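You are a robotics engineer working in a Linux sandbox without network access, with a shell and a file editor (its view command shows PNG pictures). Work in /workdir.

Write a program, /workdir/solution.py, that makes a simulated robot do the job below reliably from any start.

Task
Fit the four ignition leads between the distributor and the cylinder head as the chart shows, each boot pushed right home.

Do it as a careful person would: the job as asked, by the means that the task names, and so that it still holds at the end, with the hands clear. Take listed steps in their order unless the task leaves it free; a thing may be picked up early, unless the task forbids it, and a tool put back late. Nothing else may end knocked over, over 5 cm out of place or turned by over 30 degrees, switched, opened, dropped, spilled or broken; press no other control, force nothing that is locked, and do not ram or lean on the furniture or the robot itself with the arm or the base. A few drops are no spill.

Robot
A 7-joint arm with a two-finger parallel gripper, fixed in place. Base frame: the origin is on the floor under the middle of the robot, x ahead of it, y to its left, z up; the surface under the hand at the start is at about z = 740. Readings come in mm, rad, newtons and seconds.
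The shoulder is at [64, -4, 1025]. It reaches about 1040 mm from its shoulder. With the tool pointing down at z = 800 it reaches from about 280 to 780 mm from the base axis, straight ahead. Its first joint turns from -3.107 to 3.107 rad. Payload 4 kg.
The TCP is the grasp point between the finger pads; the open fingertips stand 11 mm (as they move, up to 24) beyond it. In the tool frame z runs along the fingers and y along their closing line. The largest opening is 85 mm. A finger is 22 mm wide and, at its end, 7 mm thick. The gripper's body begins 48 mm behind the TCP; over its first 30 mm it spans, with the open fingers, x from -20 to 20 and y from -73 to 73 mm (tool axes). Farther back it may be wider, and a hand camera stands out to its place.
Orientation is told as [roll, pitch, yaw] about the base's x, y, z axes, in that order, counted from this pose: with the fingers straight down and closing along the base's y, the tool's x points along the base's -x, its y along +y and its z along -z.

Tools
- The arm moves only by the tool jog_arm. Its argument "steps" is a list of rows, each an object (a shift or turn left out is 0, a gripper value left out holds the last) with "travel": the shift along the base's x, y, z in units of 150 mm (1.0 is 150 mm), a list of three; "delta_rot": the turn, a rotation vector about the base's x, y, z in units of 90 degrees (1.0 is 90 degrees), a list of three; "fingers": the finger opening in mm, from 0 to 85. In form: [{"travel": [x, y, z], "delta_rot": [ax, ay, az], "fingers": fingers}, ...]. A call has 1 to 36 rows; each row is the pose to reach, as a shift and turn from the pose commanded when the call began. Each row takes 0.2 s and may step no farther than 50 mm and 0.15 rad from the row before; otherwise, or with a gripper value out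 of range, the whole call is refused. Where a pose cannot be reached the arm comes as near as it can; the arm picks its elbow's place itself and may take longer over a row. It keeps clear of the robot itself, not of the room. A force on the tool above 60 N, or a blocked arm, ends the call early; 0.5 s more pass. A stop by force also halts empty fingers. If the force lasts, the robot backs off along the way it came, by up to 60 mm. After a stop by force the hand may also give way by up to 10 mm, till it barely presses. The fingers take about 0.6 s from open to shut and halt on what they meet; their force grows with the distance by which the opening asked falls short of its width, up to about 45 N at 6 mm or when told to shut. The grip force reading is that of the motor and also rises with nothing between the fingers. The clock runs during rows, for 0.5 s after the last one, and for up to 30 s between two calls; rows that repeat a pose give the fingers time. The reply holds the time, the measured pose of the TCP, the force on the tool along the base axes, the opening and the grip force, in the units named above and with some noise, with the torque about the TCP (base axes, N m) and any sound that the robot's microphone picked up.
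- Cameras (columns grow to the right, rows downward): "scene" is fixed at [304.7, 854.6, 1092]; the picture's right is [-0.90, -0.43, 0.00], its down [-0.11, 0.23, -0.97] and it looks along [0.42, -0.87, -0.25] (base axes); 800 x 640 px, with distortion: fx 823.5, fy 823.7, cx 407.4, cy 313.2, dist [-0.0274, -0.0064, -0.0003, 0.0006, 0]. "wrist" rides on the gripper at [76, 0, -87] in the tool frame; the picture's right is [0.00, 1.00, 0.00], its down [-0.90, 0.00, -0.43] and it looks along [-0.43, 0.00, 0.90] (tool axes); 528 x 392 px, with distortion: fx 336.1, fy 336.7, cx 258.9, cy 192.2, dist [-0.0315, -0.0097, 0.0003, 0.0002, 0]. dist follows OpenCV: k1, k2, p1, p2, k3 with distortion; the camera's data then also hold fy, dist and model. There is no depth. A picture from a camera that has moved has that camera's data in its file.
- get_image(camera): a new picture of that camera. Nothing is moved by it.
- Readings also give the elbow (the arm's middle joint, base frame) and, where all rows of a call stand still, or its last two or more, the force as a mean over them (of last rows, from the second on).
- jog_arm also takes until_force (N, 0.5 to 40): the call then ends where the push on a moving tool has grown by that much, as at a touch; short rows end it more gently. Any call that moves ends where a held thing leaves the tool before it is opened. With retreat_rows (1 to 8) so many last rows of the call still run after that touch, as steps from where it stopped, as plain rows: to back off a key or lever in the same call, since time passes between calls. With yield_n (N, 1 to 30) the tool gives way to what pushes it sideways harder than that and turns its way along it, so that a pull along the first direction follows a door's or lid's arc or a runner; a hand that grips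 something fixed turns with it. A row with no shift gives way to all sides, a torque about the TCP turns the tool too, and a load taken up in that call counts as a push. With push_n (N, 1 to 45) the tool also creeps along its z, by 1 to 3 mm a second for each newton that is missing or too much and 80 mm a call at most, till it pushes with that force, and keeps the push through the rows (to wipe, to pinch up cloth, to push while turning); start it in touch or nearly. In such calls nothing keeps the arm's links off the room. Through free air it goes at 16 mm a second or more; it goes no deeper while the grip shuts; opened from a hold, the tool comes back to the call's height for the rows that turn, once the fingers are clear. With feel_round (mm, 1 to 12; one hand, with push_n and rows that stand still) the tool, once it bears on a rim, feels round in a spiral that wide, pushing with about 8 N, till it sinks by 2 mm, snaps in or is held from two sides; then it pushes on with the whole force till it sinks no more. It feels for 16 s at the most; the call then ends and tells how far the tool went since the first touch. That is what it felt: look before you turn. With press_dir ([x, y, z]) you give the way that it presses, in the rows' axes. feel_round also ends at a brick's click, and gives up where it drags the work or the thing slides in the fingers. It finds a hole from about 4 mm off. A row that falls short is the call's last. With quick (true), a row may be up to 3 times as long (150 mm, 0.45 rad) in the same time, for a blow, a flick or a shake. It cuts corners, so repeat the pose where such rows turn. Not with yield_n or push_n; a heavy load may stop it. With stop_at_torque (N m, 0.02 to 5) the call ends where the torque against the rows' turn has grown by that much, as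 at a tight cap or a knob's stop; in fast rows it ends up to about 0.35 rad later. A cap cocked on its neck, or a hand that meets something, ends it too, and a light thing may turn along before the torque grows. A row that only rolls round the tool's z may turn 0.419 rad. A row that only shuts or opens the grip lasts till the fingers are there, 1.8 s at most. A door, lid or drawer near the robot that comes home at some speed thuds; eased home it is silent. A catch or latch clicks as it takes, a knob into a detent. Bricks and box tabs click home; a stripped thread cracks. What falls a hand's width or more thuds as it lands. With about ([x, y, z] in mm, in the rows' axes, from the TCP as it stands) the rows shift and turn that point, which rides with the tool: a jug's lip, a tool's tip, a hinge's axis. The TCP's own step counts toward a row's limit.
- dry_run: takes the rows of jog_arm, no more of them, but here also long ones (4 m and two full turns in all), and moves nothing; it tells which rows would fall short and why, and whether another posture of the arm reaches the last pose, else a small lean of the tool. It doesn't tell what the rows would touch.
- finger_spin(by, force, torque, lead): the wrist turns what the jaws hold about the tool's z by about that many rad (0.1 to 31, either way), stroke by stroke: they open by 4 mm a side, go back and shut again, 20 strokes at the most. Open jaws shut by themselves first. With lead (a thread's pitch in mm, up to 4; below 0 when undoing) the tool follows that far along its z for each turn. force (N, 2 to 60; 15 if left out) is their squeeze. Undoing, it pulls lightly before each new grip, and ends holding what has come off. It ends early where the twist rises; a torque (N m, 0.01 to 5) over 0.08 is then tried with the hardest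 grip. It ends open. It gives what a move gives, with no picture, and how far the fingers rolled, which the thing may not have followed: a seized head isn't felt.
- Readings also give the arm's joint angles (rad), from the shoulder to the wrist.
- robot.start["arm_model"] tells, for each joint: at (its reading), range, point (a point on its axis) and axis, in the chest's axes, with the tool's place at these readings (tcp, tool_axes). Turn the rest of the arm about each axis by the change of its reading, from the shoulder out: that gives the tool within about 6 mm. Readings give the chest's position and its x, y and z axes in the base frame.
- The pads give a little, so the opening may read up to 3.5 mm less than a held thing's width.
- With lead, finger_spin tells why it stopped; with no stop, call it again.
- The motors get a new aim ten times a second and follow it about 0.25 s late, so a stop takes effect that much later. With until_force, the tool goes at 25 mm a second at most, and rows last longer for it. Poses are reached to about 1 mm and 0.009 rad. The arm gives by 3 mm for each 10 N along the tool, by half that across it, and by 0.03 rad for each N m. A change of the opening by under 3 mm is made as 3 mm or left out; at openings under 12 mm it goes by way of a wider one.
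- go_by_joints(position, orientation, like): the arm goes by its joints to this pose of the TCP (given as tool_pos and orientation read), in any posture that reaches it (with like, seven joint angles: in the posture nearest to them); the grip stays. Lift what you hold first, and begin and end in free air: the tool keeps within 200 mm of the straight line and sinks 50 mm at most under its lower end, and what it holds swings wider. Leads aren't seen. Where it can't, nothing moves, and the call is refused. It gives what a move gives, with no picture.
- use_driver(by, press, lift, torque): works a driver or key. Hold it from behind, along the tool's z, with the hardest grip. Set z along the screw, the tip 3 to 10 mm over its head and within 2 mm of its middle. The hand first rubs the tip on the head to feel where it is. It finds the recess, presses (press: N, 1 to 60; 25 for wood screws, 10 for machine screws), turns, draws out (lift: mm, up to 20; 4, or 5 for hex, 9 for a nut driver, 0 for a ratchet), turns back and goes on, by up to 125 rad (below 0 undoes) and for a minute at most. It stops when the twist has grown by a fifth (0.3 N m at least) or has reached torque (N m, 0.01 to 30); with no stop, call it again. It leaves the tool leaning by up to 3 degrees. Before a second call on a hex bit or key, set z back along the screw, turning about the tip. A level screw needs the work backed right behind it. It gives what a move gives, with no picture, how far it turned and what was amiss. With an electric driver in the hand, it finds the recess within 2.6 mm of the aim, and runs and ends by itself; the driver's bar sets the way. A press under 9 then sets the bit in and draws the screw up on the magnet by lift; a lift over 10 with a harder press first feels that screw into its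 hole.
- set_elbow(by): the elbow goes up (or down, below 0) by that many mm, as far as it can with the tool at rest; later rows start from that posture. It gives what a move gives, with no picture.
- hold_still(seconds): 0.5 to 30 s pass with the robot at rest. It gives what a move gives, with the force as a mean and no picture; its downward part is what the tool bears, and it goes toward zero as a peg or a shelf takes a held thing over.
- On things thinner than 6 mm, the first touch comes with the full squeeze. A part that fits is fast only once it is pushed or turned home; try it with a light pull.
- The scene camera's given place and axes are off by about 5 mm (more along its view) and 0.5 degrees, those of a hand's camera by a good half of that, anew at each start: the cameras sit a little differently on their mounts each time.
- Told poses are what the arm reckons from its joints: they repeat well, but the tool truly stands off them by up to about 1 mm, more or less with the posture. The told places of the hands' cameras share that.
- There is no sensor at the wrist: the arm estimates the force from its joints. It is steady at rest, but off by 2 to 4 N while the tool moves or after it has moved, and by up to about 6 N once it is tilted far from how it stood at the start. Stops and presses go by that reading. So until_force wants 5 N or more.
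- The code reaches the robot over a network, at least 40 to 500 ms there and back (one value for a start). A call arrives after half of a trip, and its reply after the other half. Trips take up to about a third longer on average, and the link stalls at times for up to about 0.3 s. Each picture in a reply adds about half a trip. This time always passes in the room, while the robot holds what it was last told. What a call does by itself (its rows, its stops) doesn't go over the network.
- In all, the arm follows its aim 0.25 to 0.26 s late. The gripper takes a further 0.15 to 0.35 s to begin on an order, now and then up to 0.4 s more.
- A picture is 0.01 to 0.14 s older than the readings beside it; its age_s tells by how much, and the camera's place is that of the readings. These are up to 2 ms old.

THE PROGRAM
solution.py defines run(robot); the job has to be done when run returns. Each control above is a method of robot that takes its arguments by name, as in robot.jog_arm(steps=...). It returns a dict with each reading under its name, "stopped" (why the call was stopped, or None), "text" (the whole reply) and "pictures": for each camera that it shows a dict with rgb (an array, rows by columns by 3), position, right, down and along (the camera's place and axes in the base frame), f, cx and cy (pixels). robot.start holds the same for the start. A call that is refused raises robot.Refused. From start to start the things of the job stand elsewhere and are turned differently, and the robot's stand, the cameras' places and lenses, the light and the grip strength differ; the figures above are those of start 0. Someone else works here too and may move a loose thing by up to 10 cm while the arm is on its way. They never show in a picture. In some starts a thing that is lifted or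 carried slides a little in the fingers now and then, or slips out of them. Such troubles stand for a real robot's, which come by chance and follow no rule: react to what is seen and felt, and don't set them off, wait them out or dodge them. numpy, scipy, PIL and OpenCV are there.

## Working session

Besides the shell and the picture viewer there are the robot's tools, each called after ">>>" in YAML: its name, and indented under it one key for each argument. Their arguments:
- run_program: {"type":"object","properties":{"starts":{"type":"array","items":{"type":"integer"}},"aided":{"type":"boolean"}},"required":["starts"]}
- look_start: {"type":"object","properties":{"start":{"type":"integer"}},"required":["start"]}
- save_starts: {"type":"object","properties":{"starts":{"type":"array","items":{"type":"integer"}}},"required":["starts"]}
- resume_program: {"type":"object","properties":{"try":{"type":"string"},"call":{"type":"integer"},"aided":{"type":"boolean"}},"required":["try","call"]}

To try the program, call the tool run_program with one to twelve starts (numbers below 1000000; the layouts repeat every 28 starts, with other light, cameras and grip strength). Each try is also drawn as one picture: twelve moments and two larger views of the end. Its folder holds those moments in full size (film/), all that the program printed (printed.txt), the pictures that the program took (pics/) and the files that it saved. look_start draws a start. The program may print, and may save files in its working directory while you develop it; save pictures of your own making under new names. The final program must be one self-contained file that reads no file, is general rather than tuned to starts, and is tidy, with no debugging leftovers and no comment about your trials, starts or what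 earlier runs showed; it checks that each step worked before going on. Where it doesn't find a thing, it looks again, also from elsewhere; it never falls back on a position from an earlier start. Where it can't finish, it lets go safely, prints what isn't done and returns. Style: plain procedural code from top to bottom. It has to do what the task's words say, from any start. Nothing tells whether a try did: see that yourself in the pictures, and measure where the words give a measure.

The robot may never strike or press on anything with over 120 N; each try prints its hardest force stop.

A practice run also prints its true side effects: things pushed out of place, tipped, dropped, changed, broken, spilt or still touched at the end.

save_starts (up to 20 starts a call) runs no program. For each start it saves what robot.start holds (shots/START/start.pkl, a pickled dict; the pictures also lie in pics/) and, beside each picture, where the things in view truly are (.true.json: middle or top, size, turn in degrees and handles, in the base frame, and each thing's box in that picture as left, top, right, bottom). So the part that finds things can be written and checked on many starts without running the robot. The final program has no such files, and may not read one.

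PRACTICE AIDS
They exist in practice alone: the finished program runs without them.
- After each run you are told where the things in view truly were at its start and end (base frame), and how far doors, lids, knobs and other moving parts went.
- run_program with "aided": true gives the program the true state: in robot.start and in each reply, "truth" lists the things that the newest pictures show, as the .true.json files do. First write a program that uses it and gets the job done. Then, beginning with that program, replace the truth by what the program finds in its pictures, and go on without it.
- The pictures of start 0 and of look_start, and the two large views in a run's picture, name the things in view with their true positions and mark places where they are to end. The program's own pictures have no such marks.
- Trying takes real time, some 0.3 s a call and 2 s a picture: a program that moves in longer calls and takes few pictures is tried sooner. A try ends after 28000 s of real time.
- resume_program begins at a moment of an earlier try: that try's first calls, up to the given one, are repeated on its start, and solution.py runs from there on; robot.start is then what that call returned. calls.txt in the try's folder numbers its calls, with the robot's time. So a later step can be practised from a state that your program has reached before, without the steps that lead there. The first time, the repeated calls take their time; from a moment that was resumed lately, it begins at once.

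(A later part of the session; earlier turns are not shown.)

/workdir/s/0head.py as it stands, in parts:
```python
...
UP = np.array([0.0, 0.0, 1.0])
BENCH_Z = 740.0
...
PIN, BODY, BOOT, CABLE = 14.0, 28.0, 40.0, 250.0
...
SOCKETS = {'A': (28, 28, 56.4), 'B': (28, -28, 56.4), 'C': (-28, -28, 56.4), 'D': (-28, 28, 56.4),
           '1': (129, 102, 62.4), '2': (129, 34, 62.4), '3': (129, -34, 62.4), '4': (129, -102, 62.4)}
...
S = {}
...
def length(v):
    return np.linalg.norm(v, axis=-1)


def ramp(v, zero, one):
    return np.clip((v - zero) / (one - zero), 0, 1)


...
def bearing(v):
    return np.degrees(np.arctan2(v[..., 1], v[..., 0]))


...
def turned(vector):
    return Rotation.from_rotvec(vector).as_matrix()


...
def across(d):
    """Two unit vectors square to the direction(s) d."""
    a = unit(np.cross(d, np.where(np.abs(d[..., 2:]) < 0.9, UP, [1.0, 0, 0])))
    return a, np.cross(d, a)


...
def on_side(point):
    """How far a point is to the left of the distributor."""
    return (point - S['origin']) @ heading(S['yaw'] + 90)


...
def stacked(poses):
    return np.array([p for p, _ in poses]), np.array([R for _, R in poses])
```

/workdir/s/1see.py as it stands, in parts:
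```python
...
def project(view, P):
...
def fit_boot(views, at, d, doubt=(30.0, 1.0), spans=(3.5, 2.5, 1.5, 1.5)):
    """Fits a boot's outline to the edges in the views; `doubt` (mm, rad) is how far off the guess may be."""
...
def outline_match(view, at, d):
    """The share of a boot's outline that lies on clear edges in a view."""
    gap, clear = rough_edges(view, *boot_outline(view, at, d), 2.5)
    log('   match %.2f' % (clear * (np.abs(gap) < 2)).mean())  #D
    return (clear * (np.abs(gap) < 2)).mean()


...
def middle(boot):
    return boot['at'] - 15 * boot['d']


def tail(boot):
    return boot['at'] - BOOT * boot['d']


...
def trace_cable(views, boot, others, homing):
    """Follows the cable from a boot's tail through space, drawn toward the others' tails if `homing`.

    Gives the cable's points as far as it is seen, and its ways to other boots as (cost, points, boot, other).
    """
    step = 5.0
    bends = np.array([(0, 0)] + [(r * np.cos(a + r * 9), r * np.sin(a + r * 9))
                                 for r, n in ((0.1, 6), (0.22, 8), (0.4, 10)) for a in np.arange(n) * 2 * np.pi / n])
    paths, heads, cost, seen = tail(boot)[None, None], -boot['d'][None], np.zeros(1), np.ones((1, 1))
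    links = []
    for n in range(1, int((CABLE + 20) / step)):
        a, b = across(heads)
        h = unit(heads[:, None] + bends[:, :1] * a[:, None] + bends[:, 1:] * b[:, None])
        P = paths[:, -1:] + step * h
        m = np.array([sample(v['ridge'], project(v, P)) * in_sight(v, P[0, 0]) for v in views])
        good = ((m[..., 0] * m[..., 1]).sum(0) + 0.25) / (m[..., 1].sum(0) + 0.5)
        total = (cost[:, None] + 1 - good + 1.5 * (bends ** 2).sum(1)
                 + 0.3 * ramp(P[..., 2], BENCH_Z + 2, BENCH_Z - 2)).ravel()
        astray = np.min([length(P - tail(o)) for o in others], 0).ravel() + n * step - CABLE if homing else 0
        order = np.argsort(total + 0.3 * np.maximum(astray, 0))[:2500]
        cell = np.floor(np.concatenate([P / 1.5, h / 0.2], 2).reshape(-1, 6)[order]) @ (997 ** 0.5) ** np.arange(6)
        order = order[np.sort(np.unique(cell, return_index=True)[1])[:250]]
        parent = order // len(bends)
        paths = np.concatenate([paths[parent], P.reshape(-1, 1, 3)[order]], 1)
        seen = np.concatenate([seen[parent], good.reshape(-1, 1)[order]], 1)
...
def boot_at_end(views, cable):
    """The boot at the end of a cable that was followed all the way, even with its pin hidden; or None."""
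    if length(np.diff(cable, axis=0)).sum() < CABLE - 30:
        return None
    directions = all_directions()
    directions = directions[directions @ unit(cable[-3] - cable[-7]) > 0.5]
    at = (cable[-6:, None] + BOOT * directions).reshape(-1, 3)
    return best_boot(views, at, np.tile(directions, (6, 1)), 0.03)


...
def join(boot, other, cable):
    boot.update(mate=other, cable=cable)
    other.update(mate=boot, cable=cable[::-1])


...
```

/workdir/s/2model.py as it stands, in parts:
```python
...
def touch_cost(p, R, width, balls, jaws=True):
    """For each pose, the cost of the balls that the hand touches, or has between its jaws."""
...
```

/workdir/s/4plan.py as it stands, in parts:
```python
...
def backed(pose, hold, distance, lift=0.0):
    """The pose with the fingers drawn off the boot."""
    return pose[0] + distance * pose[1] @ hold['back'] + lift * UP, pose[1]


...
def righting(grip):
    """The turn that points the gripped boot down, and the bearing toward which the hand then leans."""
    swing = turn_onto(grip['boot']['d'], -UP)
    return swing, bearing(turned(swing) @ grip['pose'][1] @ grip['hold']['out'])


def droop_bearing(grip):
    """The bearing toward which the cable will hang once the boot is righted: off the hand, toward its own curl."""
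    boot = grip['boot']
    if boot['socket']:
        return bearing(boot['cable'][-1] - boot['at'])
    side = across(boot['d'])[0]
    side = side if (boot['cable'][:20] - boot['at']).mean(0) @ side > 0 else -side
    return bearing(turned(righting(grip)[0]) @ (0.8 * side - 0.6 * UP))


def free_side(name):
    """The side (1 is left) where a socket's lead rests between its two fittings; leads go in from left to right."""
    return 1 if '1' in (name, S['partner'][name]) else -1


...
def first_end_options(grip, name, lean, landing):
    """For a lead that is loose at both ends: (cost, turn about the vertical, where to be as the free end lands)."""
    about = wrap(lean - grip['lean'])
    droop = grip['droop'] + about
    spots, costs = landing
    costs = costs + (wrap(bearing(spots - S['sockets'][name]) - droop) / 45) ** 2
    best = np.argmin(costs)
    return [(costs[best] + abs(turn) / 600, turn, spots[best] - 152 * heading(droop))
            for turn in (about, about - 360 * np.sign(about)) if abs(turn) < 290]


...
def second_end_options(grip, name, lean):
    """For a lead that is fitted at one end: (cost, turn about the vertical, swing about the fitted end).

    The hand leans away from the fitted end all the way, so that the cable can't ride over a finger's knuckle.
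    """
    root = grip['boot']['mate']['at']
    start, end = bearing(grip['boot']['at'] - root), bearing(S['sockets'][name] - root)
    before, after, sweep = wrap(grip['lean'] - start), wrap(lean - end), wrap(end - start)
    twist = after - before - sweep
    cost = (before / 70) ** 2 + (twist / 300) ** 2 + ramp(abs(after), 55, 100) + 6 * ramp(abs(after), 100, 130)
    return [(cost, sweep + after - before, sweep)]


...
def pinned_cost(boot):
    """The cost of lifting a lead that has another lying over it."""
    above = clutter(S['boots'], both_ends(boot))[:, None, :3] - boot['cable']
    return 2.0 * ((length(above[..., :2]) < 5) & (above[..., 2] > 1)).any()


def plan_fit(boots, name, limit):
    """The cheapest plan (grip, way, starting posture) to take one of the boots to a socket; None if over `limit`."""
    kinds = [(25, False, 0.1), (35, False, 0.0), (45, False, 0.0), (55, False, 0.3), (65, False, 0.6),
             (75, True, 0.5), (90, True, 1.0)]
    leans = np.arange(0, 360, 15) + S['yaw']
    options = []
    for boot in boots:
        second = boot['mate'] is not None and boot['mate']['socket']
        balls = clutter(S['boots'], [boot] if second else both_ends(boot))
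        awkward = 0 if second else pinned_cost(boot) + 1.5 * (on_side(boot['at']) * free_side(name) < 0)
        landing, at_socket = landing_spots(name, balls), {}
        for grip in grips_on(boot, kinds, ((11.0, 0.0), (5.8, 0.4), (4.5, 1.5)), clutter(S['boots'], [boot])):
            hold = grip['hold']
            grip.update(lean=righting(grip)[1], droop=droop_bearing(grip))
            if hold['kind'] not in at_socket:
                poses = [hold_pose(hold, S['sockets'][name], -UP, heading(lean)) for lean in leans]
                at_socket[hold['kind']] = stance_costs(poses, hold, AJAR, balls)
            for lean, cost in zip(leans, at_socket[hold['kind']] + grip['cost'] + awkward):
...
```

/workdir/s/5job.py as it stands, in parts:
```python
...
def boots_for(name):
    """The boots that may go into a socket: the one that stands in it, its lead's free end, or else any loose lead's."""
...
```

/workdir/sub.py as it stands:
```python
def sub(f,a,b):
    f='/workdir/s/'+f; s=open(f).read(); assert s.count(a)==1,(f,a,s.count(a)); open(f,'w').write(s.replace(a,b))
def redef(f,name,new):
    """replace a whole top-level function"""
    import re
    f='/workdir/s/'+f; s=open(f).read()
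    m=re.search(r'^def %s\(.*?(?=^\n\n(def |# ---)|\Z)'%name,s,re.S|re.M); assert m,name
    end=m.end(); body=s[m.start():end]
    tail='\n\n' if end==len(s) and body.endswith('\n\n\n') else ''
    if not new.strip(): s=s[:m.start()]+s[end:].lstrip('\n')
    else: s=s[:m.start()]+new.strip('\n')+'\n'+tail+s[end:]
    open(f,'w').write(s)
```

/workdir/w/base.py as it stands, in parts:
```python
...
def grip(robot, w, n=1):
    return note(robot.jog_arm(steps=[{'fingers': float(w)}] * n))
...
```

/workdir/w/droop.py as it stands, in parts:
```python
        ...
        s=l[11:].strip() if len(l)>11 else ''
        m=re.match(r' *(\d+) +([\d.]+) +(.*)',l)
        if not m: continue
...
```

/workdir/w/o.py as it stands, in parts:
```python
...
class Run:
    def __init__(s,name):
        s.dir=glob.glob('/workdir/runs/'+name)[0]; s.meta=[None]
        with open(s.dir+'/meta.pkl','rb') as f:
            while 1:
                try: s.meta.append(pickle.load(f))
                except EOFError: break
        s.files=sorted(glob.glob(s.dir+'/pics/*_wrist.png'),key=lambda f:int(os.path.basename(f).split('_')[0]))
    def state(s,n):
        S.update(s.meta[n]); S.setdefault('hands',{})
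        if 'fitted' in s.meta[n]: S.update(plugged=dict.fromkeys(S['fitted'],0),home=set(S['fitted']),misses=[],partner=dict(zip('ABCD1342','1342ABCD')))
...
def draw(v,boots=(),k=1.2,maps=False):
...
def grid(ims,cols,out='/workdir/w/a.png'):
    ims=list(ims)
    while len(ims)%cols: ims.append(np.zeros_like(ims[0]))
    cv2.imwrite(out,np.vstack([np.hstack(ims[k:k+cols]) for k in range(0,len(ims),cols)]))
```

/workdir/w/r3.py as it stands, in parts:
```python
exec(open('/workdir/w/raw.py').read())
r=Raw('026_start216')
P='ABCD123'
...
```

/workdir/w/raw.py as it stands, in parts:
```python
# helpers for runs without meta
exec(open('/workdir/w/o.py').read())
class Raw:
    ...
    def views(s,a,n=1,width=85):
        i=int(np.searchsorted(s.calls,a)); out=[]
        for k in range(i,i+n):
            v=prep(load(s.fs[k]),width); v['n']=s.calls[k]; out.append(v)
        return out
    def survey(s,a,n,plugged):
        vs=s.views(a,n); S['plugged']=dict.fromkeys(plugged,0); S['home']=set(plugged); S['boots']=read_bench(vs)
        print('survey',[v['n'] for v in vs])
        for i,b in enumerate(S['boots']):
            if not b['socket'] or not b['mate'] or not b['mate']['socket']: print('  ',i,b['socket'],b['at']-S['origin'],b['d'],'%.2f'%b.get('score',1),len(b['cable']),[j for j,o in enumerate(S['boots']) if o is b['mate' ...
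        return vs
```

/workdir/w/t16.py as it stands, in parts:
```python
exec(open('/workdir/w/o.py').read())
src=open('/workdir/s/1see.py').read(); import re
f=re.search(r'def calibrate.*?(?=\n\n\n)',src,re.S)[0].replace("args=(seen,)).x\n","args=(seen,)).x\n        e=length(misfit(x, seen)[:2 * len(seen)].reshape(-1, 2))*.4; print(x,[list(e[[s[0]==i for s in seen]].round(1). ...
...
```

View /workdir/w/a.png

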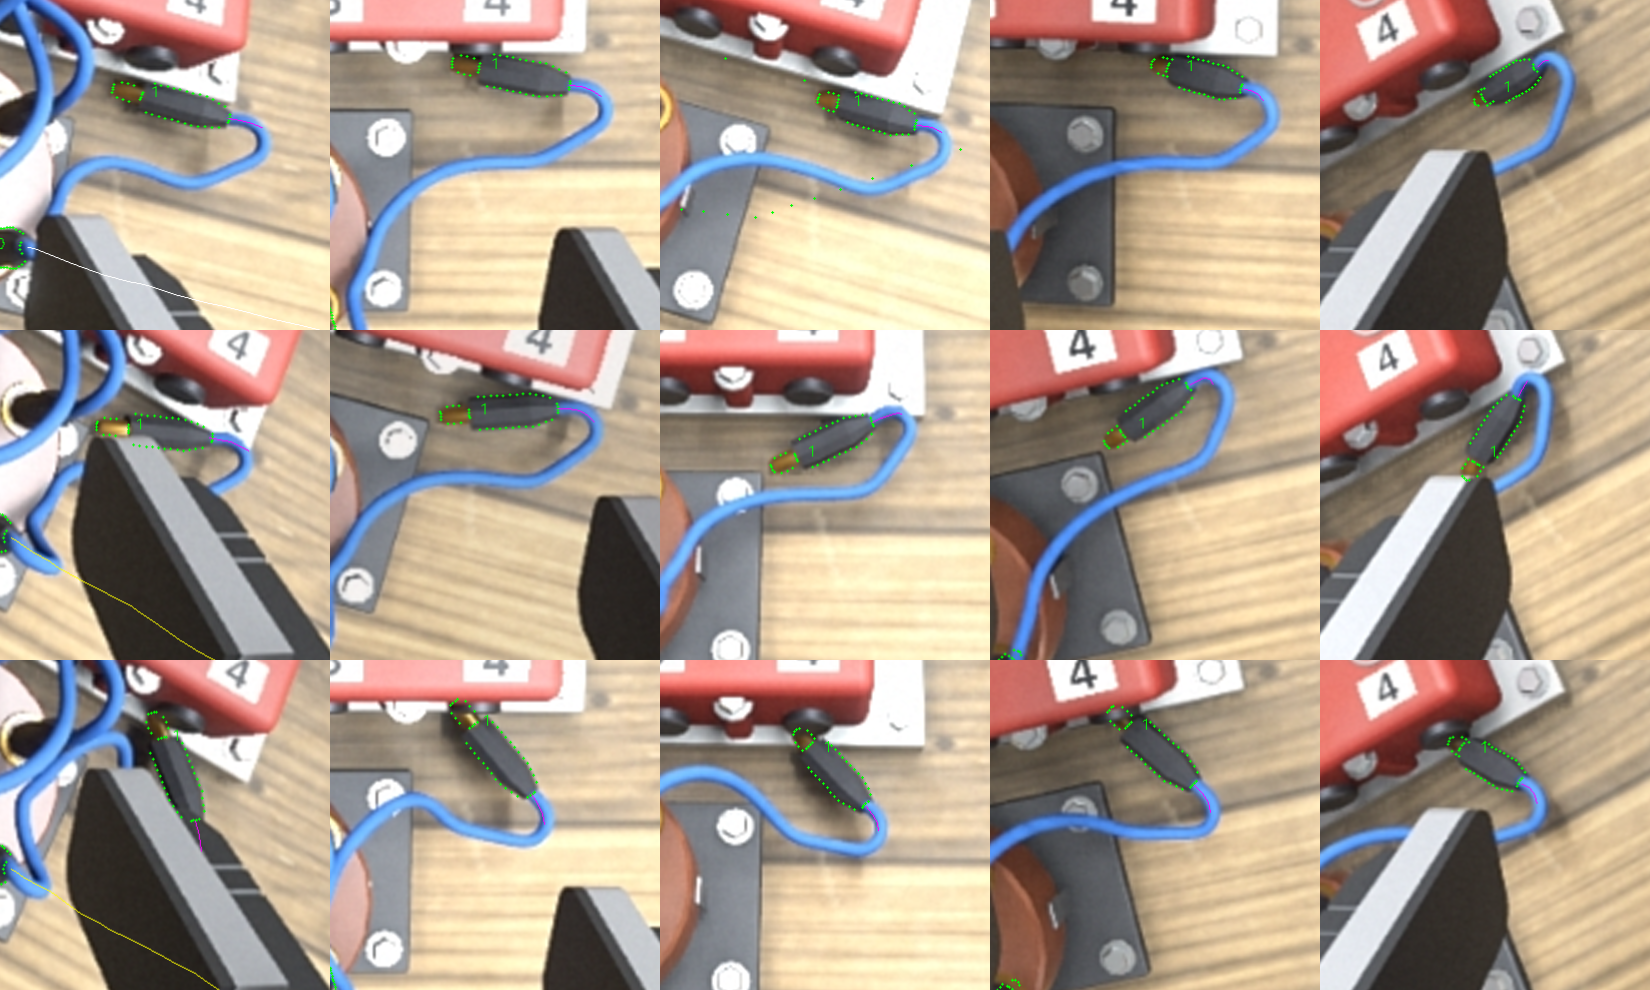

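```bash
cd /workdir && nproc && cp -r s s_bak4 && cat > w/tr.py <<'E'
exec(open('/workdir/w/raw.py').read())
import inspect,re,time
src=open('/workdir/s/1see.py').read()
f=re.search(r'^def trace_cable.*?(?=^def )',src,re.S|re.M)[0]
r=Raw('026_start216')
for rings,w in (('((0.1, 6), (0.22, 8), (0.4, 10), (0.7, 12))','1.5 * (bends ** 2).sum(1)'),('((0.1, 6), (0.22, 8), (0.4, 10), (0.7, 12))','np.minimum(1.5 * (bends ** 2).sum(1), 0.45)')):
    exec(f.replace('((0.1, 6), (0.22, 8), (0.4, 10))',rings).replace('1.5 * (bends ** 2).sum(1)',w))
    print('=====',rings,w)
    for a,n in ((725,5),(785,7),(908,5),(1070,5),(1278,5),(1297,7),(1529,5),(1684,5),(1729,6)):
        t=time.time(); r.survey(a,n,'ABCD123')
E
python3 w/tr.py | grep -v " [B3D] \["
```

```text
2
===== ((0.1, 6), (0.22, 8), (0.4, 10), (0.7, 12)) 1.5 * (bends ** 2).sum(1)
survey [725, 728, 731, 734, 737]
   2 C [-28.01 -27.99  56.43] [-0. -0. -1.] 1.00 46 [7]
   7 None [66.39 76.34 44.92] [ 0.44 -0.24 -0.86] 0.09 46 [2]
survey [785, 788, 791, 794, 797, 800, 803]
   2 C [-28.01 -27.99  56.43] [-0. -0. -1.] 1.00 47 [7]
   7 None [-0.97 83.6  71.66] [-0.98 -0.08 -0.2 ] 0.09 47 [2]
survey [908, 911, 914, 917, 920]
   2 C [-28.01 -27.99  56.43] [-0. -0. -1.] 1.00 48 [7]
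   7 None [82.85 51.8  67.47] [ 0.47 -0.51 -0.71] 0.12 48 [2]
survey [1070, 1073, 1076, 1079, 1082]
   2 C [-28.01 -27.99  56.43] [-0. -0. -1.] 1.00 51 [7]
   7 None [ -36.77 -156.43   10.94] [-0.42  0.68 -0.6 ] 0.60 51 [2]
survey [1278, 1283, 1288, 1291, 1294]
   2 C [-28.01 -27.99  56.43] [-0. -0. -1.] 1.00 54 [8]
   7 None [  69.89 -111.69    8.28] [ 0.15  0.88 -0.46] 0.80 4 []
   8 None [ -52.67 -102.14  390.93] [-0.   -0.27  0.96] 0.00 54 [2]
survey [1297, 1302, 1307, 1310, 1313, 1316, 1321]
   7 None [  69.84 -111.16    9.16] [ 0.15  0.9  -0.4 ] 0.80 5 []
survey [1529, 1532, 1535, 1538, 1541]
   2 C [-28.01 -27.99  56.43] [-0. -0. -1.] 1.00 54 []
   7 None [ 58.06 -96.86   7.06] [-0.36  0.9  -0.26] 0.88 5 []
survey [1684, 1687, 1690, 1693, 1696]
   2 C [-28.01 -27.99  56.43] [-0. -0. -1.] 1.00 54 []
   7 None [  72.27 -104.98   18.74] [ 0.76  0.6  -0.26] 0.53 4 []
survey [1729, 1732, 1737, 1742, 1745, 1748]
   2 C [-28.01 -27.99  56.43] [-0. -0. -1.] 1.00 52 [8]
   7 None [  72.17 -104.76   19.22] [ 0.76  0.61 -0.25] 0.59 45 []
   8 None [-49.17 -97.49 379.87] [ 0.11 -0.14  0.98] 0.00 52 [2]
===== ((0.1, 6), (0.22, 8), (0.4, 10), (0.7, 12)) np.minimum(1.5 * (bends ** 2).sum(1), 0.45)
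survey [725, 728, 731, 734, 737]
   2 C [-28.01 -27.99  56.43] [-0. -0. -1.] 1.00 47 [7]
   7 None [71.4  87.19 42.56] [ 0.61  0.03 -0.79] 0.06 47 [2]
survey [785, 788, 791, 794, 797, 800, 803]
   2 C [-28.01 -27.99  56.43] [-0. -0. -1.] 1.00 47 [7]
   7 None [-0.97 83.6  71.66] [-0.98 -0.08 -0.2 ] 0.09 47 [2]
survey [908, 911, 914, 917, 920]
   2 C [-28.01 -27.99  56.43] [-0. -0. -1.] 1.00 48 [7]
   7 None [87.09 73.69 64.95] [ 0.69 -0.13 -0.71] 0.07 48 [2]
survey [1070, 1073, 1076, 1079, 1082]
   2 C [-28.01 -27.99  56.43] [-0. -0. -1.] 1.00 51 [7]
   7 None [ -36.77 -156.43   10.94] [-0.42  0.68 -0.6 ] 0.60 51 [2]
survey [1278, 1283, 1288, 1291, 1294]
   2 C [-28.01 -27.99  56.43] [-0. -0. -1.] 1.00 54 [8]
   7 None [  69.89 -111.69    8.28] [ 0.15  0.88 -0.46] 0.80 52 [1]
   8 None [ -52.67 -102.14  390.93] [-0.   -0.27  0.96] 0.00 54 [2]
survey [1297, 1302, 1307, 1310, 1313, 1316, 1321]
   2 C [-28.01 -27.99  56.43] [-0. -0. -1.] 1.00 51 [7]
   7 None [  69.84 -111.16    9.16] [ 0.15  0.9  -0.4 ] 0.80 51 [2]
survey [1529, 1532, 1535, 1538, 1541]
   2 C [-28.01 -27.99  56.43] [-0. -0. -1.] 1.00 51 [7]
   7 None [ 58.06 -96.86   7.06] [-0.36  0.9  -0.26] 0.88 51 [2]
survey [1684, 1687, 1690, 1693, 1696]
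   2 C [-28.01 -27.99  56.43] [-0. -0. -1.] 1.00 54 []
   7 None [  72.27 -104.98   18.74] [ 0.76  0.6  -0.26] 0.53 4 []
survey [1729, 1732, 1737, 1742, 1745, 1748]
   2 C [-28.01 -27.99  56.43] [-0. -0. -1.] 1.00 52 [8]
   7 None [  72.17 -104.76   19.22] [ 0.76  0.61 -0.25] 0.59 45 []
   8 None [-49.17 -97.49 379.87] [ 0.11 -0.14  0.98] 0.00 52 [2]
```

```bash
cd /workdir && cat > w/r4.py <<'E'
exec(open('/workdir/w/raw.py').read())
r=Raw('026_start216')
P='ABCD123'
ims=[]
for a,n,m,p in ((1070,5,1085,1095),(1143,6,1169,1179)):
    vs=r.survey(a,n,P)
    b=boots_for('4')[0]
    mv=r.views(m,2)
    at,d=fit_boot(mv,b['at'],b['d'],(6.,.3)); print(at-b['at'],d,[outline_match(v,at,d) for v in mv]); b.update(at=at,d=d)
    plan=plan_fit([b],'4',17)
    pv=r.views(p,2,28)
    at,d=fit_boot(mv+pv[:1],b['at'],b['d'],(3.,.1),(2.5,1.5)); print(at-b['at'],d,outline_match(pv[0],at,d))
    for v in mv+pv:
        im=draw(v,[b],k=1.5)
        ims.append(cv2.getRectSubPix(np.ascontiguousarray(im),(380,380),tuple(project(v,middle(b))*1.5)))
grid(ims,4)
E
python3 w/r4.py | grep -v " [B3D] \[" | cut -c1-160; grep -l "^ *[0-9]* *[0-9.]*    8 " runs/02*/log.txt
```

```text
survey [1070, 1073, 1076, 1079, 1082]
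   2 C [-28.01 -27.99  56.43] [-0. -0. -1.] 1.00 51 [7]
   7 None [ -36.77 -156.43   10.94] [-0.42  0.68 -0.6 ] 0.60 51 [2]
   match 1.00
   match 0.82
[-0.33  0.06 -0.22] [-0.42  0.68 -0.6 ] [np.float32(0.9985497), np.float32(0.8193966)]
plan 4 1572 4 ('kind (35, False, 11.0) w 28 grip 0.00 static 2.46 carry 0.06 strain 0.34 about 108 swing 69.0 lean 270', array([557.96, -45.82, 750.72]), array(
   match 0.17
[ 0.01 -0.07  0.03] [-0.42  0.68 -0.6 ] 0.16954644
survey [1143, 1146, 1151, 1156, 1161, 1164]
   2 C [-28.01 -27.99  56.43] [-0. -0. -1.] 1.00 50 [7]
   7 None [ -42.14 -152.11   10.14] [-0.4   0.74 -0.53] 0.81 50 [2]
   match 1.00
   match 0.90
[-0.11 -0.1   0.01] [-0.41  0.75 -0.52] [np.float32(0.9985993), np.float32(0.8979145)]
plan 4 1377 6 ('kind (45, False, 11.0) w 28 grip 0.05 static 2.87 carry 0.18 strain 0.09 about 96 swing 71.0 lean 255', array([552.81, -41.66, 750.15]), array([
   match 0.10
[ 0.04 -0.06  0.03] [-0.41  0.75 -0.52] 0.0988338
runs/020_start45/log.txt
runs/020_start49/log.txt
runs/020_start78/log.txt
runs/021_start115/log.txt
runs/024_start189/log.txt
```

View /workdir/w/a.png

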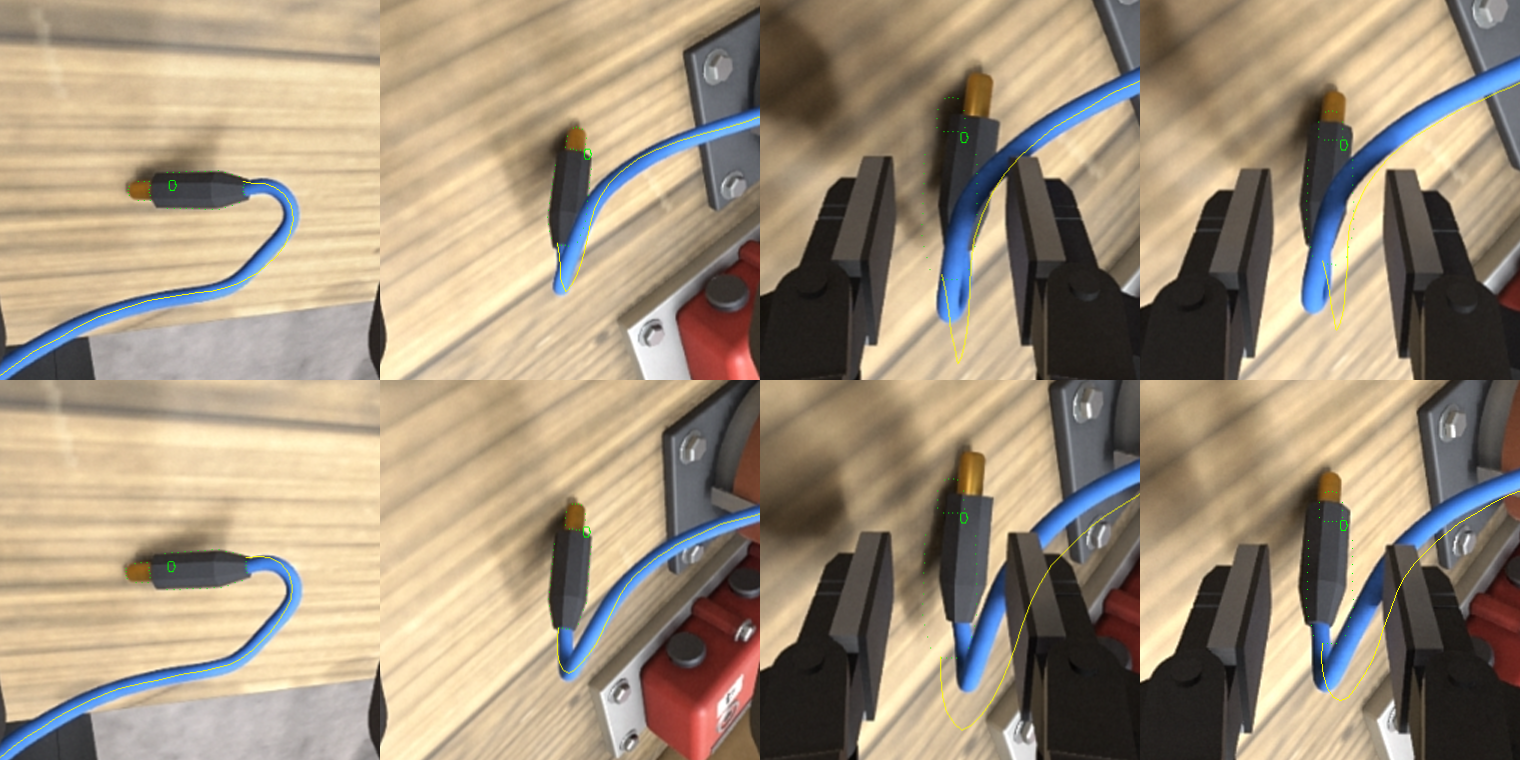

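```bash
cd /workdir && grep -n "def read_bench" -A32 s/1see.py && grep -n "jaws" s/*.py
```

```text
443:def read_bench(views):
444-    """All boots in the views, loose or in a socket, each with its cable and the boot at its other end."""
445-    boots = [{'at': S['sockets'][name] + height * UP, 'd': -UP, 'socket': name, 'mate': None}
446-             for name, height in S['plugged'].items()]
447-    for boot in find_boots(views):
448-        if is_new(boot, boots):
449-            boots.append(boot)
450-    for homing in (False, True):
451-        single, links = [b for b in boots if b['mate'] is None], []
452-        for boot in single:
453-            others = [b for b in single if b is not boot and length(tail(b) - tail(boot)) < CABLE]
454-            if others or not homing:
455-                cable, ways = trace_cable(views, boot, others, homing)
456-                boot.setdefault('cable', cable)
457-                links += ways
458-        for _, cable, boot, other in sorted(links, key=lambda link: link[0]):
459-            if boot['mate'] is None and other['mate'] is None:
460-                join(boot, other, cable)
461-                boot['link'] = other['link'] = _ + homing  #D
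462-        for boot in single:
463-            if homing or boot['mate'] or S['partner'].get(boot['socket']) in S['plugged']:
464-                continue
465-            other = boot_at_end(views, boot['cable'])
466-            if other and (other['score'] > 0.2 or boot['socket']) and is_new(other, boots):
467-                join(boot, other, boot['cable'][:np.argmin(length(boot['cable'] - tail(other))) + 1])
468-                boots.append(other)
469-    return boots
470-
471-
s/2model.py:39:        jaws = box((-11, -width / 2, -13), (11, width / 2, 24))
s/2model.py:40:        planes = [np.unique(ConvexHull(c).equations.round(5), axis=0) for c in [c for c, _ in parts] + [jaws]]
s/2model.py:85:def touch_cost(p, R, width, balls, jaws=True):
s/2model.py:86:    """For each pose, the cost of the balls that the hand touches, or has between its jaws."""
s/2model.py:92:    gap[near] = np.min([(part[:, :3] @ points.T + part[:, 3:]).max(0) for part in planes[:None if jaws else -1]], 0)
s/4plan.py:56:                costs = stance_costs(poses, hold, width, balls) + touch_cost(*stacked(poses), width, own, jaws=False)
```

```bash
cd /workdir && for r in 020_start45 020_start49 021_start115 024_start189; do grep -B9 "^ *[0-9]* *[0-9.]*    8 " runs/$r/log.txt | sed -E 's/  +/ /g' | cut -c1-130 | tail -10; done
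```

```text
196 324.4 survey [32, 33, 34, 35, 36, 37, 38] 3.2s [0.36, 0.76, 0.7, 0.71, 0.18, 0.83, 0.78, 0.77]
196 324.4 0 A [28.1 27.9 56.44] [-0. -0. -1.] 1.00 48 0.30 [1] ERR [ 0.17 -0.02 0.44] tilt 0/0 yaw 90/-68.0
196 324.4 1 1 [129.35 101.56 76.18] [-0. -0. -1.] 1.00 48 0.30 [0] ERR [ 0.43 -0.37 14.18] tilt 0/1 yaw 90/-67.0
196 324.4 2 None [ -42.24 -163.1 7.19] [-0.98 0.18 0. ] 0.95 51 0.30 [6] ERR [0.63 0.68 0.19] tilt 90/90 yaw 80/80.0
196 324.4 3 None [ -60.14 -112.83 8.42] [-0.99 0.1 0.02] 0.88 51 0.33 [7] ERR [-0.14 -0.12 0.21] tilt 91/90 yaw 84/84.0
196 324.4 4 None [-41.36 273.8 6.5 ] [-0.97 -0.23 -0.02] 0.84 51 0.29 [5] ERR [ 0.36 0.86 -0.3 ] tilt 89/90 yaw 103/103.0
196 324.4 5 None [241.24 340.14 6.95] [0.98 0.21 0.02] 0.82 51 0.29 [4] ERR [ 0.61 -0.53 -0.29] tilt 91/90 yaw 102/103.0
196 324.4 6 None [ 242.77 -215.39 6.68] [ 0.98 -0.18 -0.03] 0.81 51 0.30 [2] ERR [ 0.05 -0. 0.07] tilt 88/90 yaw 80/80.0
196 324.4 7 None [ 228.2 -147.61 6.91] [ 0.99 -0.14 -0.04] 0.74 51 0.33 [3] ERR [ 0.41 0.23 -0.6 ] tilt 88/90 yaw 82/79.0
196 324.4 8 None [236.36 331.85 19.92] [ 0.96 0.27 -0.12] 0.47 50 -1.00 [] ERR [-3.99 -9.59 14.42] tilt 83/90 yaw 106/103.0
 39 71.9 survey [7, 8, 9, 10, 11, 12, 13] 3.2s [0.78, 0.8, 0.81, 0.8, 0.83, 0.79, 0.81, 0.82]
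 39 71.9 0 None [ -76.68 -271.1 6.5 ] [-0.94 0.34 0.05] 0.98 51 0.32 [6] ERR [ 0.87 -0.59 -1.14] tilt 93/90 yaw 70/70.0
 39 71.9 1 None [172.46 362.99 6.5 ] [ 0.92 0.39 -0.04] 0.93 51 0.32 [2] ERR [0.82 2.8 0.02] tilt 88/90 yaw 113/113.0
 39 71.9 2 None [-95.8 249.46 6.5 ] [-0.92 -0.39 -0.01] 0.89 51 0.32 [1] ERR [-0.53 1.46 -0.43] tilt 90/90 yaw 113/113.0
 39 71.9 3 None [ -52.49 -161.63 7.53] [-0.98 0.18 0.01] 0.86 51 0.31 [5] ERR [ 1.61 -0.09 0.35] tilt 91/90 yaw 80/80.0
 39 71.9 4 None [197.43 232.25 8.89] [0.98 0.17 0.05] 0.83 51 0.31 [7] ERR [0.95 2.98 1.25] tilt 93/90 yaw 100/98.0
 39 71.9 5 None [ 233.77 -211.2 8.27] [ 0.98 -0.19 -0.02] 0.76 51 0.31 [3] ERR [2.32 0.12 1.48] tilt 89/90 yaw 79/80.0
 39 71.9 6 None [ 197.31 -371.46 6.5 ] [ 0.94 -0.34 -0.01] 0.74 51 0.32 [0] ERR [ 3.41 -0.14 -0.4 ] tilt 90/90 yaw 70/70.0
 39 71.9 7 None [-90.61 190.07 6.5 ] [-0.99 -0.15 -0.03] 0.68 51 0.31 [4] ERR [ 0.56 0.91 -0.15] tilt 88/90 yaw 99/98.0
 39 71.9 8 None [ 190.7 -363.86 21.51] [ 0.93 -0.37 0.03] 0.47 51 -1.00 [] ERR [-3.03 7.89 14.1 ] tilt 92/90 yaw 68/70.0
116 222.1 survey [21, 22, 23, 24, 25] 1.8s [0.28, 0.78, 0.77, 0.79, 0.8, 0.76, 0.77, 0.84]
116 222.1 0 A [27.94 28.06 56.31] [-0. -0. -1.] 1.00 51 -1.00 [8] ERR [-0.62 -0.3 0.31] tilt 0/0 yaw 90/-37.0
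116 222.1 1 None [-65.48 134.67 10.88] [-0.99 0.13 0.11] 0.93 50 0.34 [6] ERR [-0.21 -0.33 2.47] tilt 96/90 yaw 83/84.0
116 222.1 2 None [ 203.47 -257.48 9.74] [0.95 0.32 0.03] 0.92 51 0.32 [4] ERR [-1.41 1.06 2.31] tilt 92/90 yaw 108/107.0
116 222.1 3 None [ 248.99 -192.97 8.64] [ 0.99 0.14 -0.02] 0.91 51 0.31 [5] ERR [-0.44 0.88 1.86] tilt 89/90 yaw 98/98.0
116 222.1 4 None [ -72.61 -342.01 14.15] [-0.96 -0.24 0.14] 0.91 51 0.32 [2] ERR [-0.66 1.69 5.34] tilt 98/90 yaw 104/107.0
116 222.1 5 None [ -38.26 -232.04 9.65] [-0.99 -0.12 0.05] 0.88 51 0.31 [3] ERR [-0.93 0.16 1.97] tilt 93/90 yaw 97/98.0
116 222.1 6 None [225.91 106.74 6.8 ] [ 0.99 -0.12 -0.04] 0.48 50 0.34 [1] ERR [-0.54 -0.05 -0.72] tilt 88/89 yaw 83/80.0
116 222.1 7 None [ 201.52 -249.82 22.76] [0.97 0.26 0.03] 0.48 54 -1.00 [9] ERR [-3.59 9.5 15.42] tilt 91/90 yaw 105/107.0
116 222.1 8 None [ 81.29 233.44 14.72] [ 0.12 0.49 -0.87] 0.48 51 -1.00 [0] ERR [ 0.21 -0.24 0.99] tilt 30/29 yaw 166/-130.0
109 191.3 survey [20, 21, 22, 23, 24] 2.9s [0.31, 0.77, 0.74, 0.76, 0.8, 0.76, 0.77, 0.83]
109 191.3 0 A [28.02 27.98 56.36] [-0. -0. -1.] 1.00 51 -1.00 [6] ERR [ 0.43 -0.25 0.36] tilt 0/1 yaw 90/-38.0
109 191.3 1 None [ -76.19 -268.69 8.16] [-0.93 0.36 0.05] 0.94 52 -1.00 [7] ERR [0.32 0.35 0.57] tilt 93/90 yaw 69/70.0
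109 191.3 2 None [-94.17 249.22 6.65] [-0.92 -0.38 -0.03] 0.93 51 0.30 [3] ERR [ 0.26 -0.09 0.07] tilt 88/90 yaw 112/113.0
109 191.3 3 None [172.31 361.11 7.67] [ 0.91 0.4 -0.04] 0.79 51 0.30 [2] ERR [-0.18 -0.34 1.25] tilt 87/90 yaw 114/113.0
109 191.3 4 None [ 232.48 -209.54 8.09] [ 0.99 -0.16 -0.03] 0.76 51 -1.00 [8] ERR [ 37.07 158.36 1.46] tilt 88/90 yaw 81/70.0
109 191.3 5 None [167.15 353.78 20.99] [ 0.91 0.41 -0.06] 0.49 49 -1.00 [] ERR [-5.25 -7.83 14.71] tilt 87/90 yaw 114/113.0
109 191.3 6 None [ 95.42 234.48 12.99] [ 0.18 0.5 -0.85] 0.47 51 -1.00 [0] ERR [ 0.44 -0.28 -0.02] tilt 32/33 yaw 160/-140.0
109 191.3 7 None [ 194.79 -368.31 9.56] [ 0.95 -0.33 0. ] 0.31 52 -1.00 [1] ERR [-0.09 1.71 2.56] tilt 90/90 yaw 71/70.0
109 191.3 8 None [ -52.45 -159.8 10.08] [-0.98 0.18 0.08] 0.50 51 -1.00 [4] ERR [0.71 0.68 2.04] tilt 95/90 yaw 80/80.0
```

```bash
cd /workdir && python3 - <<'E'
exec(open('sub.py').read())
sub('1see.py','''def read_bench(views):
''','''def is_fitted(boot):
    """Whether a boot belongs to a lead that is plugged in at both ends."""
    return S['partner'].get(boot['socket']) in S['plugged']


def may_join(boot, other):
    """Whether two boots can be the ends of one lead."""
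    if is_fitted(boot) or is_fitted(other):
        return is_fitted(boot) and S['partner'][boot['socket']] == other['socket']
    return boot is not other and length(tail(boot) - tail(other)) < CABLE


def read_bench(views):
''')
sub('1see.py',"others = [b for b in single if b is not boot and length(tail(b) - tail(boot)) < CABLE]","others = [b for b in single if may_join(boot, b)]")
sub('1see.py',"if homing or boot['mate'] or S['partner'].get(boot['socket']) in S['plugged']:","if homing or boot['mate'] or is_fitted(boot):")
sub('1see.py','''                boots.append(other)
    return boots
''','''                boots.append(other)
    # The last two ends belong together, even where the cable between them can't be followed.
    ends = [b for b in boots if b['mate'] is None and not is_fitted(b)]
    if len(boots) == len(SOCKETS) and len(ends) == 2 and may_join(*ends) and ends[1].get('score', 0) > 0.52:
        join(*ends, np.linspace(tail(ends[0]), tail(ends[1]), 30))
    return boots
''')
sub('1see.py',"if length(np.diff(cable, axis=0)).sum() < CABLE - 30:","if length(np.diff(cable, axis=0)).sum() < CABLE - 30 or cable[-1, 2] > BENCH_Z + 200:")
redef('4plan.py','droop_bearing','''
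def curl(boot):
    """The side toward which a loose boot's cable bows out; shorter than 1 where that isn't clear."""
    side = across(boot['d'])[0]
    return side * np.clip((boot['cable'] - boot['at']).mean(0) @ side / 16, -1, 1)


def droop_bearing(grip):
    """The bearing toward which the cable will hang once the boot is righted: off the hand, toward its own curl."""
    boot = grip['boot']
    if boot['socket']:
        return bearing(boot['cable'][-1] - boot['at'])
    return bearing(turned(righting(grip)[0]) @ (0.8 * curl(boot) - 0.6 * UP))
''')
sub('4plan.py','''    return [(cost, sweep + after - before, sweep)]''','''    across_leads = ramp(sweep * free_side(name), 20, 50) * any(map(is_fitted, S['boots']))
    return [(cost + 12 * across_leads, sweep + after - before, sweep)]''')
sub('4plan.py',"awkward = 0 if second else pinned_cost(boot) + 1.5 * (on_side(boot['at']) * free_side(name) < 0)","awkward = 0 if second else lifting_cost(boot, name)")
sub('4plan.py','''def plan_fit(boots''','''def lifting_cost(boot, name):
    """The cost of lifting a lead by this boot: it may be pinned, have to cross the engine, or hang unforeseeably."""
    unsure = 0 if boot['socket'] else 1 - length(curl(boot))
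    return pinned_cost(boot) + 1.5 * (on_side(boot['at']) * free_side(name) < 0) + 6 * unsure


def plan_fit(boots''')
E
sed -n 28,64p s/4plan.py
```

```text
def backed(pose, hold, distance, lift=0.0):
    """The pose with the fingers drawn off the boot."""
    return pose[0] + distance * pose[1] @ hold['back'] + lift * UP, pose[1]


def stance_costs(poses, hold, width, balls):
    """For poses at a boot: the cost of what the open hand meets there and on its way off; infinite if barred."""
    p, R = stacked(poses)
    cost = np.where(within_reach(p, R), 0.0, np.inf)
    for distance, lift, weight in ((0, 0, 1.0), (15, 0, 0.4), (30, 0, 0.3), (45, 0, 0.3), (45, 35, 0.3), (45, 70, 0.3)):
        ok = np.isfinite(cost)
        if ok.any():
            there = backed((p[ok], R[ok]), hold, distance, lift)
            cost[ok] += np.where(hand_room(*there, width) > 0, weight * touch_cost(*there, width, balls), np.inf)
    return cost


def grips_on(boot, kinds, bites, balls):
    """The ways to grip a boot, each with its cost; `kinds` lists (slant, flipped, cost) and `bites` (bite, cost)."""
    at, d = boot['at'], boot['d']
    top = unit(UP - d[2] * d + 1e-6 * across(d)[0])
    own = np.column_stack([boot['cable'], np.tile((2.0, 0.3), (len(boot['cable']), 1))])
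    grips = []
    for slant, flipped, dislike in kinds:
        for bite, shallow in bites:
            hold = make_hold(slant, flipped, bite)
            poses = [hold_pose(hold, at, d, turned(d * np.radians(roll)) @ top) for roll in range(-180, 180, 20)]
            for width, narrow in ((AJAR, 0.0), (NARROW, 0.8)):
                costs = stance_costs(poses, hold, width, balls) + touch_cost(*stacked(poses), width, own, jaws=False)
                grips += [{'boot': boot, 'hold': hold, 'pose': pose, 'width': width,
                           'cost': cost + dislike + shallow + narrow + repeat_cost(pose)}
                          for pose, cost in zip(poses, costs) if np.isfinite(cost)]
                poses = [pose for pose, cost in zip(poses, costs) if cost > 0.8]
                if not poses:
                    break
    return grips
```

```bash
cd /workdir && cat > w/r5.py <<'E'
exec(open('/workdir/w/raw.py').read())
r=Raw('026_start216')
P='ABCD123'
for a,n in ((1070,5),(1143,6),(572,7),(725,5),(908,5),(1278,5),(1297,7),(1529,5),(1684,5),(1729,6)):
    vs=r.survey(a,n,P)
    bs=boots_for('4')
    plan=plan_fit(bs,'4',14)
    if plan:
        b=plan['boot']
        own = np.column_stack([b['cable'], np.tile((2.0, 0.3), (len(b['cable']), 1))])
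        print('   own',np.array([touch_cost(*backed(stacked([plan['pose']]),plan['hold'],d,l),plan['width'],own,False)[0] for d,l in ((0,0),(15,0),(22,0),(30,0),(45,0),(45,17),(45,35))]))
E
python3 w/r5.py | grep -v " [B3D] \[" | cut -c1-140
```

```text
survey [1070, 1073, 1076, 1079, 1082]
   2 C [-28.01 -27.99  56.43] [-0. -0. -1.] 1.00 51 [7]
   7 None [ -36.77 -156.43   10.94] [-0.42  0.68 -0.6 ] 0.60 51 [2]
plan 4 1583 4 ('kind (35, False, 11.0) w 28 grip 0.00 static 2.47 carry 0.06 strain 0.34 about 109 swing 69.0 lean 270', array([558.29, -45.
   own [0.   0.   0.03 0.19 0.03 0.   0.  ]
survey [1143, 1146, 1151, 1156, 1161, 1164]
   2 C [-28.01 -27.99  56.43] [-0. -0. -1.] 1.00 50 [7]
   7 None [ -42.14 -152.11   10.14] [-0.4   0.74 -0.53] 0.81 50 [2]
plan 4 1385 6 ('kind (45, False, 11.0) w 28 grip 0.08 static 2.91 carry 0.17 strain 0.09 about 97 swing 71.0 lean 255', array([552.92, -41.5
   own [0.08 0.04 0.09 0.35 0.07 0.   0.  ]
survey [572, 575, 578, 581, 584, 587, 590]
   2 C [-28.01 -27.99  56.43] [-0. -0. -1.] 1.00 50 [7]
   7 None [ 58.82 105.93  12.74] [ 0.3   0.52 -0.8 ] 0.47 50 [2]
plan 4 211 1 None
survey [725, 728, 731, 734, 737]
   2 C [-28.01 -27.99  56.43] [-0. -0. -1.] 1.00 46 [7]
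   7 None [66.39 76.34 44.92] [ 0.44 -0.24 -0.86] 0.09 46 [2]
plan 4 1008 58 None
survey [908, 911, 914, 917, 920]
   2 C [-28.01 -27.99  56.43] [-0. -0. -1.] 1.00 48 [7]
   5 2 [129.02  34.    62.27] [-0. -0. -1.] 1.00 54 []
   7 None [82.85 51.8  67.47] [ 0.47 -0.51 -0.71] 0.12 48 [2]
plan 4 1259 27 None
survey [1278, 1283, 1288, 1291, 1294]
   2 C [-28.01 -27.99  56.43] [-0. -0. -1.] 1.00 30 [7]
   7 None [  69.89 -111.69    8.28] [ 0.15  0.88 -0.46] 0.80 30 [2]
plan 4 0 0 None
survey [1297, 1302, 1307, 1310, 1313, 1316, 1321]
   2 C [-28.01 -27.99  56.43] [-0. -0. -1.] 1.00 30 [7]
   7 None [  69.84 -111.16    9.16] [ 0.15  0.9  -0.4 ] 0.80 30 [2]
plan 4 0 0 None
survey [1529, 1532, 1535, 1538, 1541]
   2 C [-28.01 -27.99  56.43] [-0. -0. -1.] 1.00 30 [7]
   7 None [ 58.06 -96.86   7.06] [-0.36  0.9  -0.26] 0.88 30 [2]
plan 4 0 0 None
survey [1684, 1687, 1690, 1693, 1696]
   2 C [-28.01 -27.99  56.43] [-0. -0. -1.] 1.00 30 [7]
   7 None [  72.27 -104.98   18.74] [ 0.76  0.6  -0.26] 0.53 30 [2]
plan 4 171 144 None
survey [1729, 1732, 1737, 1742, 1745, 1748]
   2 C [-28.01 -27.99  56.43] [-0. -0. -1.] 1.00 30 [7]
   7 None [  72.17 -104.76   19.22] [ 0.76  0.61 -0.25] 0.59 30 [2]
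plan 4 221 152 None
```

```bash
cd /workdir && python3 - <<'E'
exec(open('sub.py').read())
sub('4plan.py','''def grips_on(boot''','''def own_cable_costs(poses, hold, width, cable):
    """For poses at a boot: the cost of meeting its cable there or, which would shift the boot, on the way in."""
    balls = np.column_stack([cable, np.tile((2.0, 0.3), (len(cable), 1))])
    return sum(weight * touch_cost(*backed(stacked(poses), hold, distance), width, balls, jaws=False)
               for distance, weight in ((0, 1), (15, 2), (30, 3), (45, 2)))


def grips_on(boot''')
sub('4plan.py',"""    own = np.column_stack([boot['cable'], np.tile((2.0, 0.3), (len(boot['cable']), 1))])
""","")
sub('4plan.py',"touch_cost(*stacked(poses), width, own, jaws=False)","own_cable_costs(poses, hold, width, boot['cable'])")
sub('4plan.py','''    best = np.argmin(costs)
    return [(costs[best]''','''    if grip['boot']['socket']:
        # A lead that is laid anew has to come to lie differently.
        costs = costs + 2 * ramp(abs(about), 40, 15)
    best = np.argmin(costs)
    return [(costs[best]''')
E
python3 w/r5.py | grep -v " [B3D] \[" | cut -c1-140 | head -10
cat > w/reg.py <<'E'
# reg.py srcdir runs... : plans at each measured state
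import sys,glob,os,re,time,json
exec(open('/workdir/w/o.py').read().replace('/workdir/s/','/workdir/'+sys.argv[1]+'/'))
def log(*a): pass
for pat in sys.argv[2:]:
  for d in sorted(glob.glob('/workdir/runs/'+pat)):
    r=Run(os.path.basename(d)); ns=None
    for l in open(d+'/log.txt'):
        m=re.match(r' *(\d+) +([\d.]+) +(.*)',l)
        if not m: continue
        s=m[3]
        if s.startswith('survey'): ns=eval(s[s.index('['):s.index(']')+1])
        if s.startswith('=====') and ns[-1]+1<len(r.meta):
            name=s.split()[1]; r.state(ns[-1]+1); S['misses']=[]
            loose = not {name, S['partner'][name]} & set(S['plugged'])
            t=time.process_time(); p=plan_fit(boots_for(name),name,min(6+4*int(s.split()[2]),16) if loose else 14)
            print(os.path.basename(d)[:3],d.split('start')[1],m[1],name,p and re.sub(r'swing \[.*\]','',p['info']).replace('kind','').replace('False','F').replace('True','T'),p and np.round(p['boot']['at']-S['origin'])[:2],flush=True)
E
(python3 w/reg.py s_bak4 '024*' '021*' > w/reg_old.txt &) ; timeout 560 python3 w/reg.py s '024*' '021*' > w/reg_new.txt; wc -l w/reg_*.txt
```

```text
survey [1070, 1073, 1076, 1079, 1082]
   2 C [-28.01 -27.99  56.43] [-0. -0. -1.] 1.00 51 [7]
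   7 None [ -36.77 -156.43   10.94] [-0.42  0.68 -0.6 ] 0.60 51 [2]
plan 4 1595 2 ('kind (25, False, 11.0) w 28 grip 0.47 static 2.94 carry 0.06 strain 0.13 about 109 swing 69.0 lean 270', array([558.29, -45.
   own [0.   0.   0.   0.12 0.   0.   0.  ]
survey [1143, 1146, 1151, 1156, 1161, 1164]
   2 C [-28.01 -27.99  56.43] [-0. -0. -1.] 1.00 50 [7]
   7 None [ -42.14 -152.11   10.14] [-0.4   0.74 -0.53] 0.81 50 [2]
plan 4 1429 4 ('kind (35, False, 11.0) w 28 grip 0.00 static 3.42 carry 0.06 strain 0.36 about 132 swing 71.0 lean 270', array([552.92, -41.
   own [0. 0. 0. 0. 0. 0. 0.]
  203 w/reg_new.txt
  203 w/reg_old.txt
  406 total
```

```bash
cd /workdir && cat > w/cmp.py <<'E'
import re
key=lambda l:re.sub(r'grip .* about','about',l)
n=0
for a,b in zip(open('/workdir/w/reg_old.txt'),open('/workdir/w/reg_new.txt')):
    if key(a)!=key(b): print('-',a,'+',b,sep=' ',end=''); n+=1
print(n)
E
python3 w/cmp.py
```

```text
- 024 188 511 C  (35, F, 5.8) w 28 grip 0.45 static 2.67 carry 0.00 strain 0.97 about -141  lean 195 [214. 189.]
 + 024 188 511 C None None
1
```

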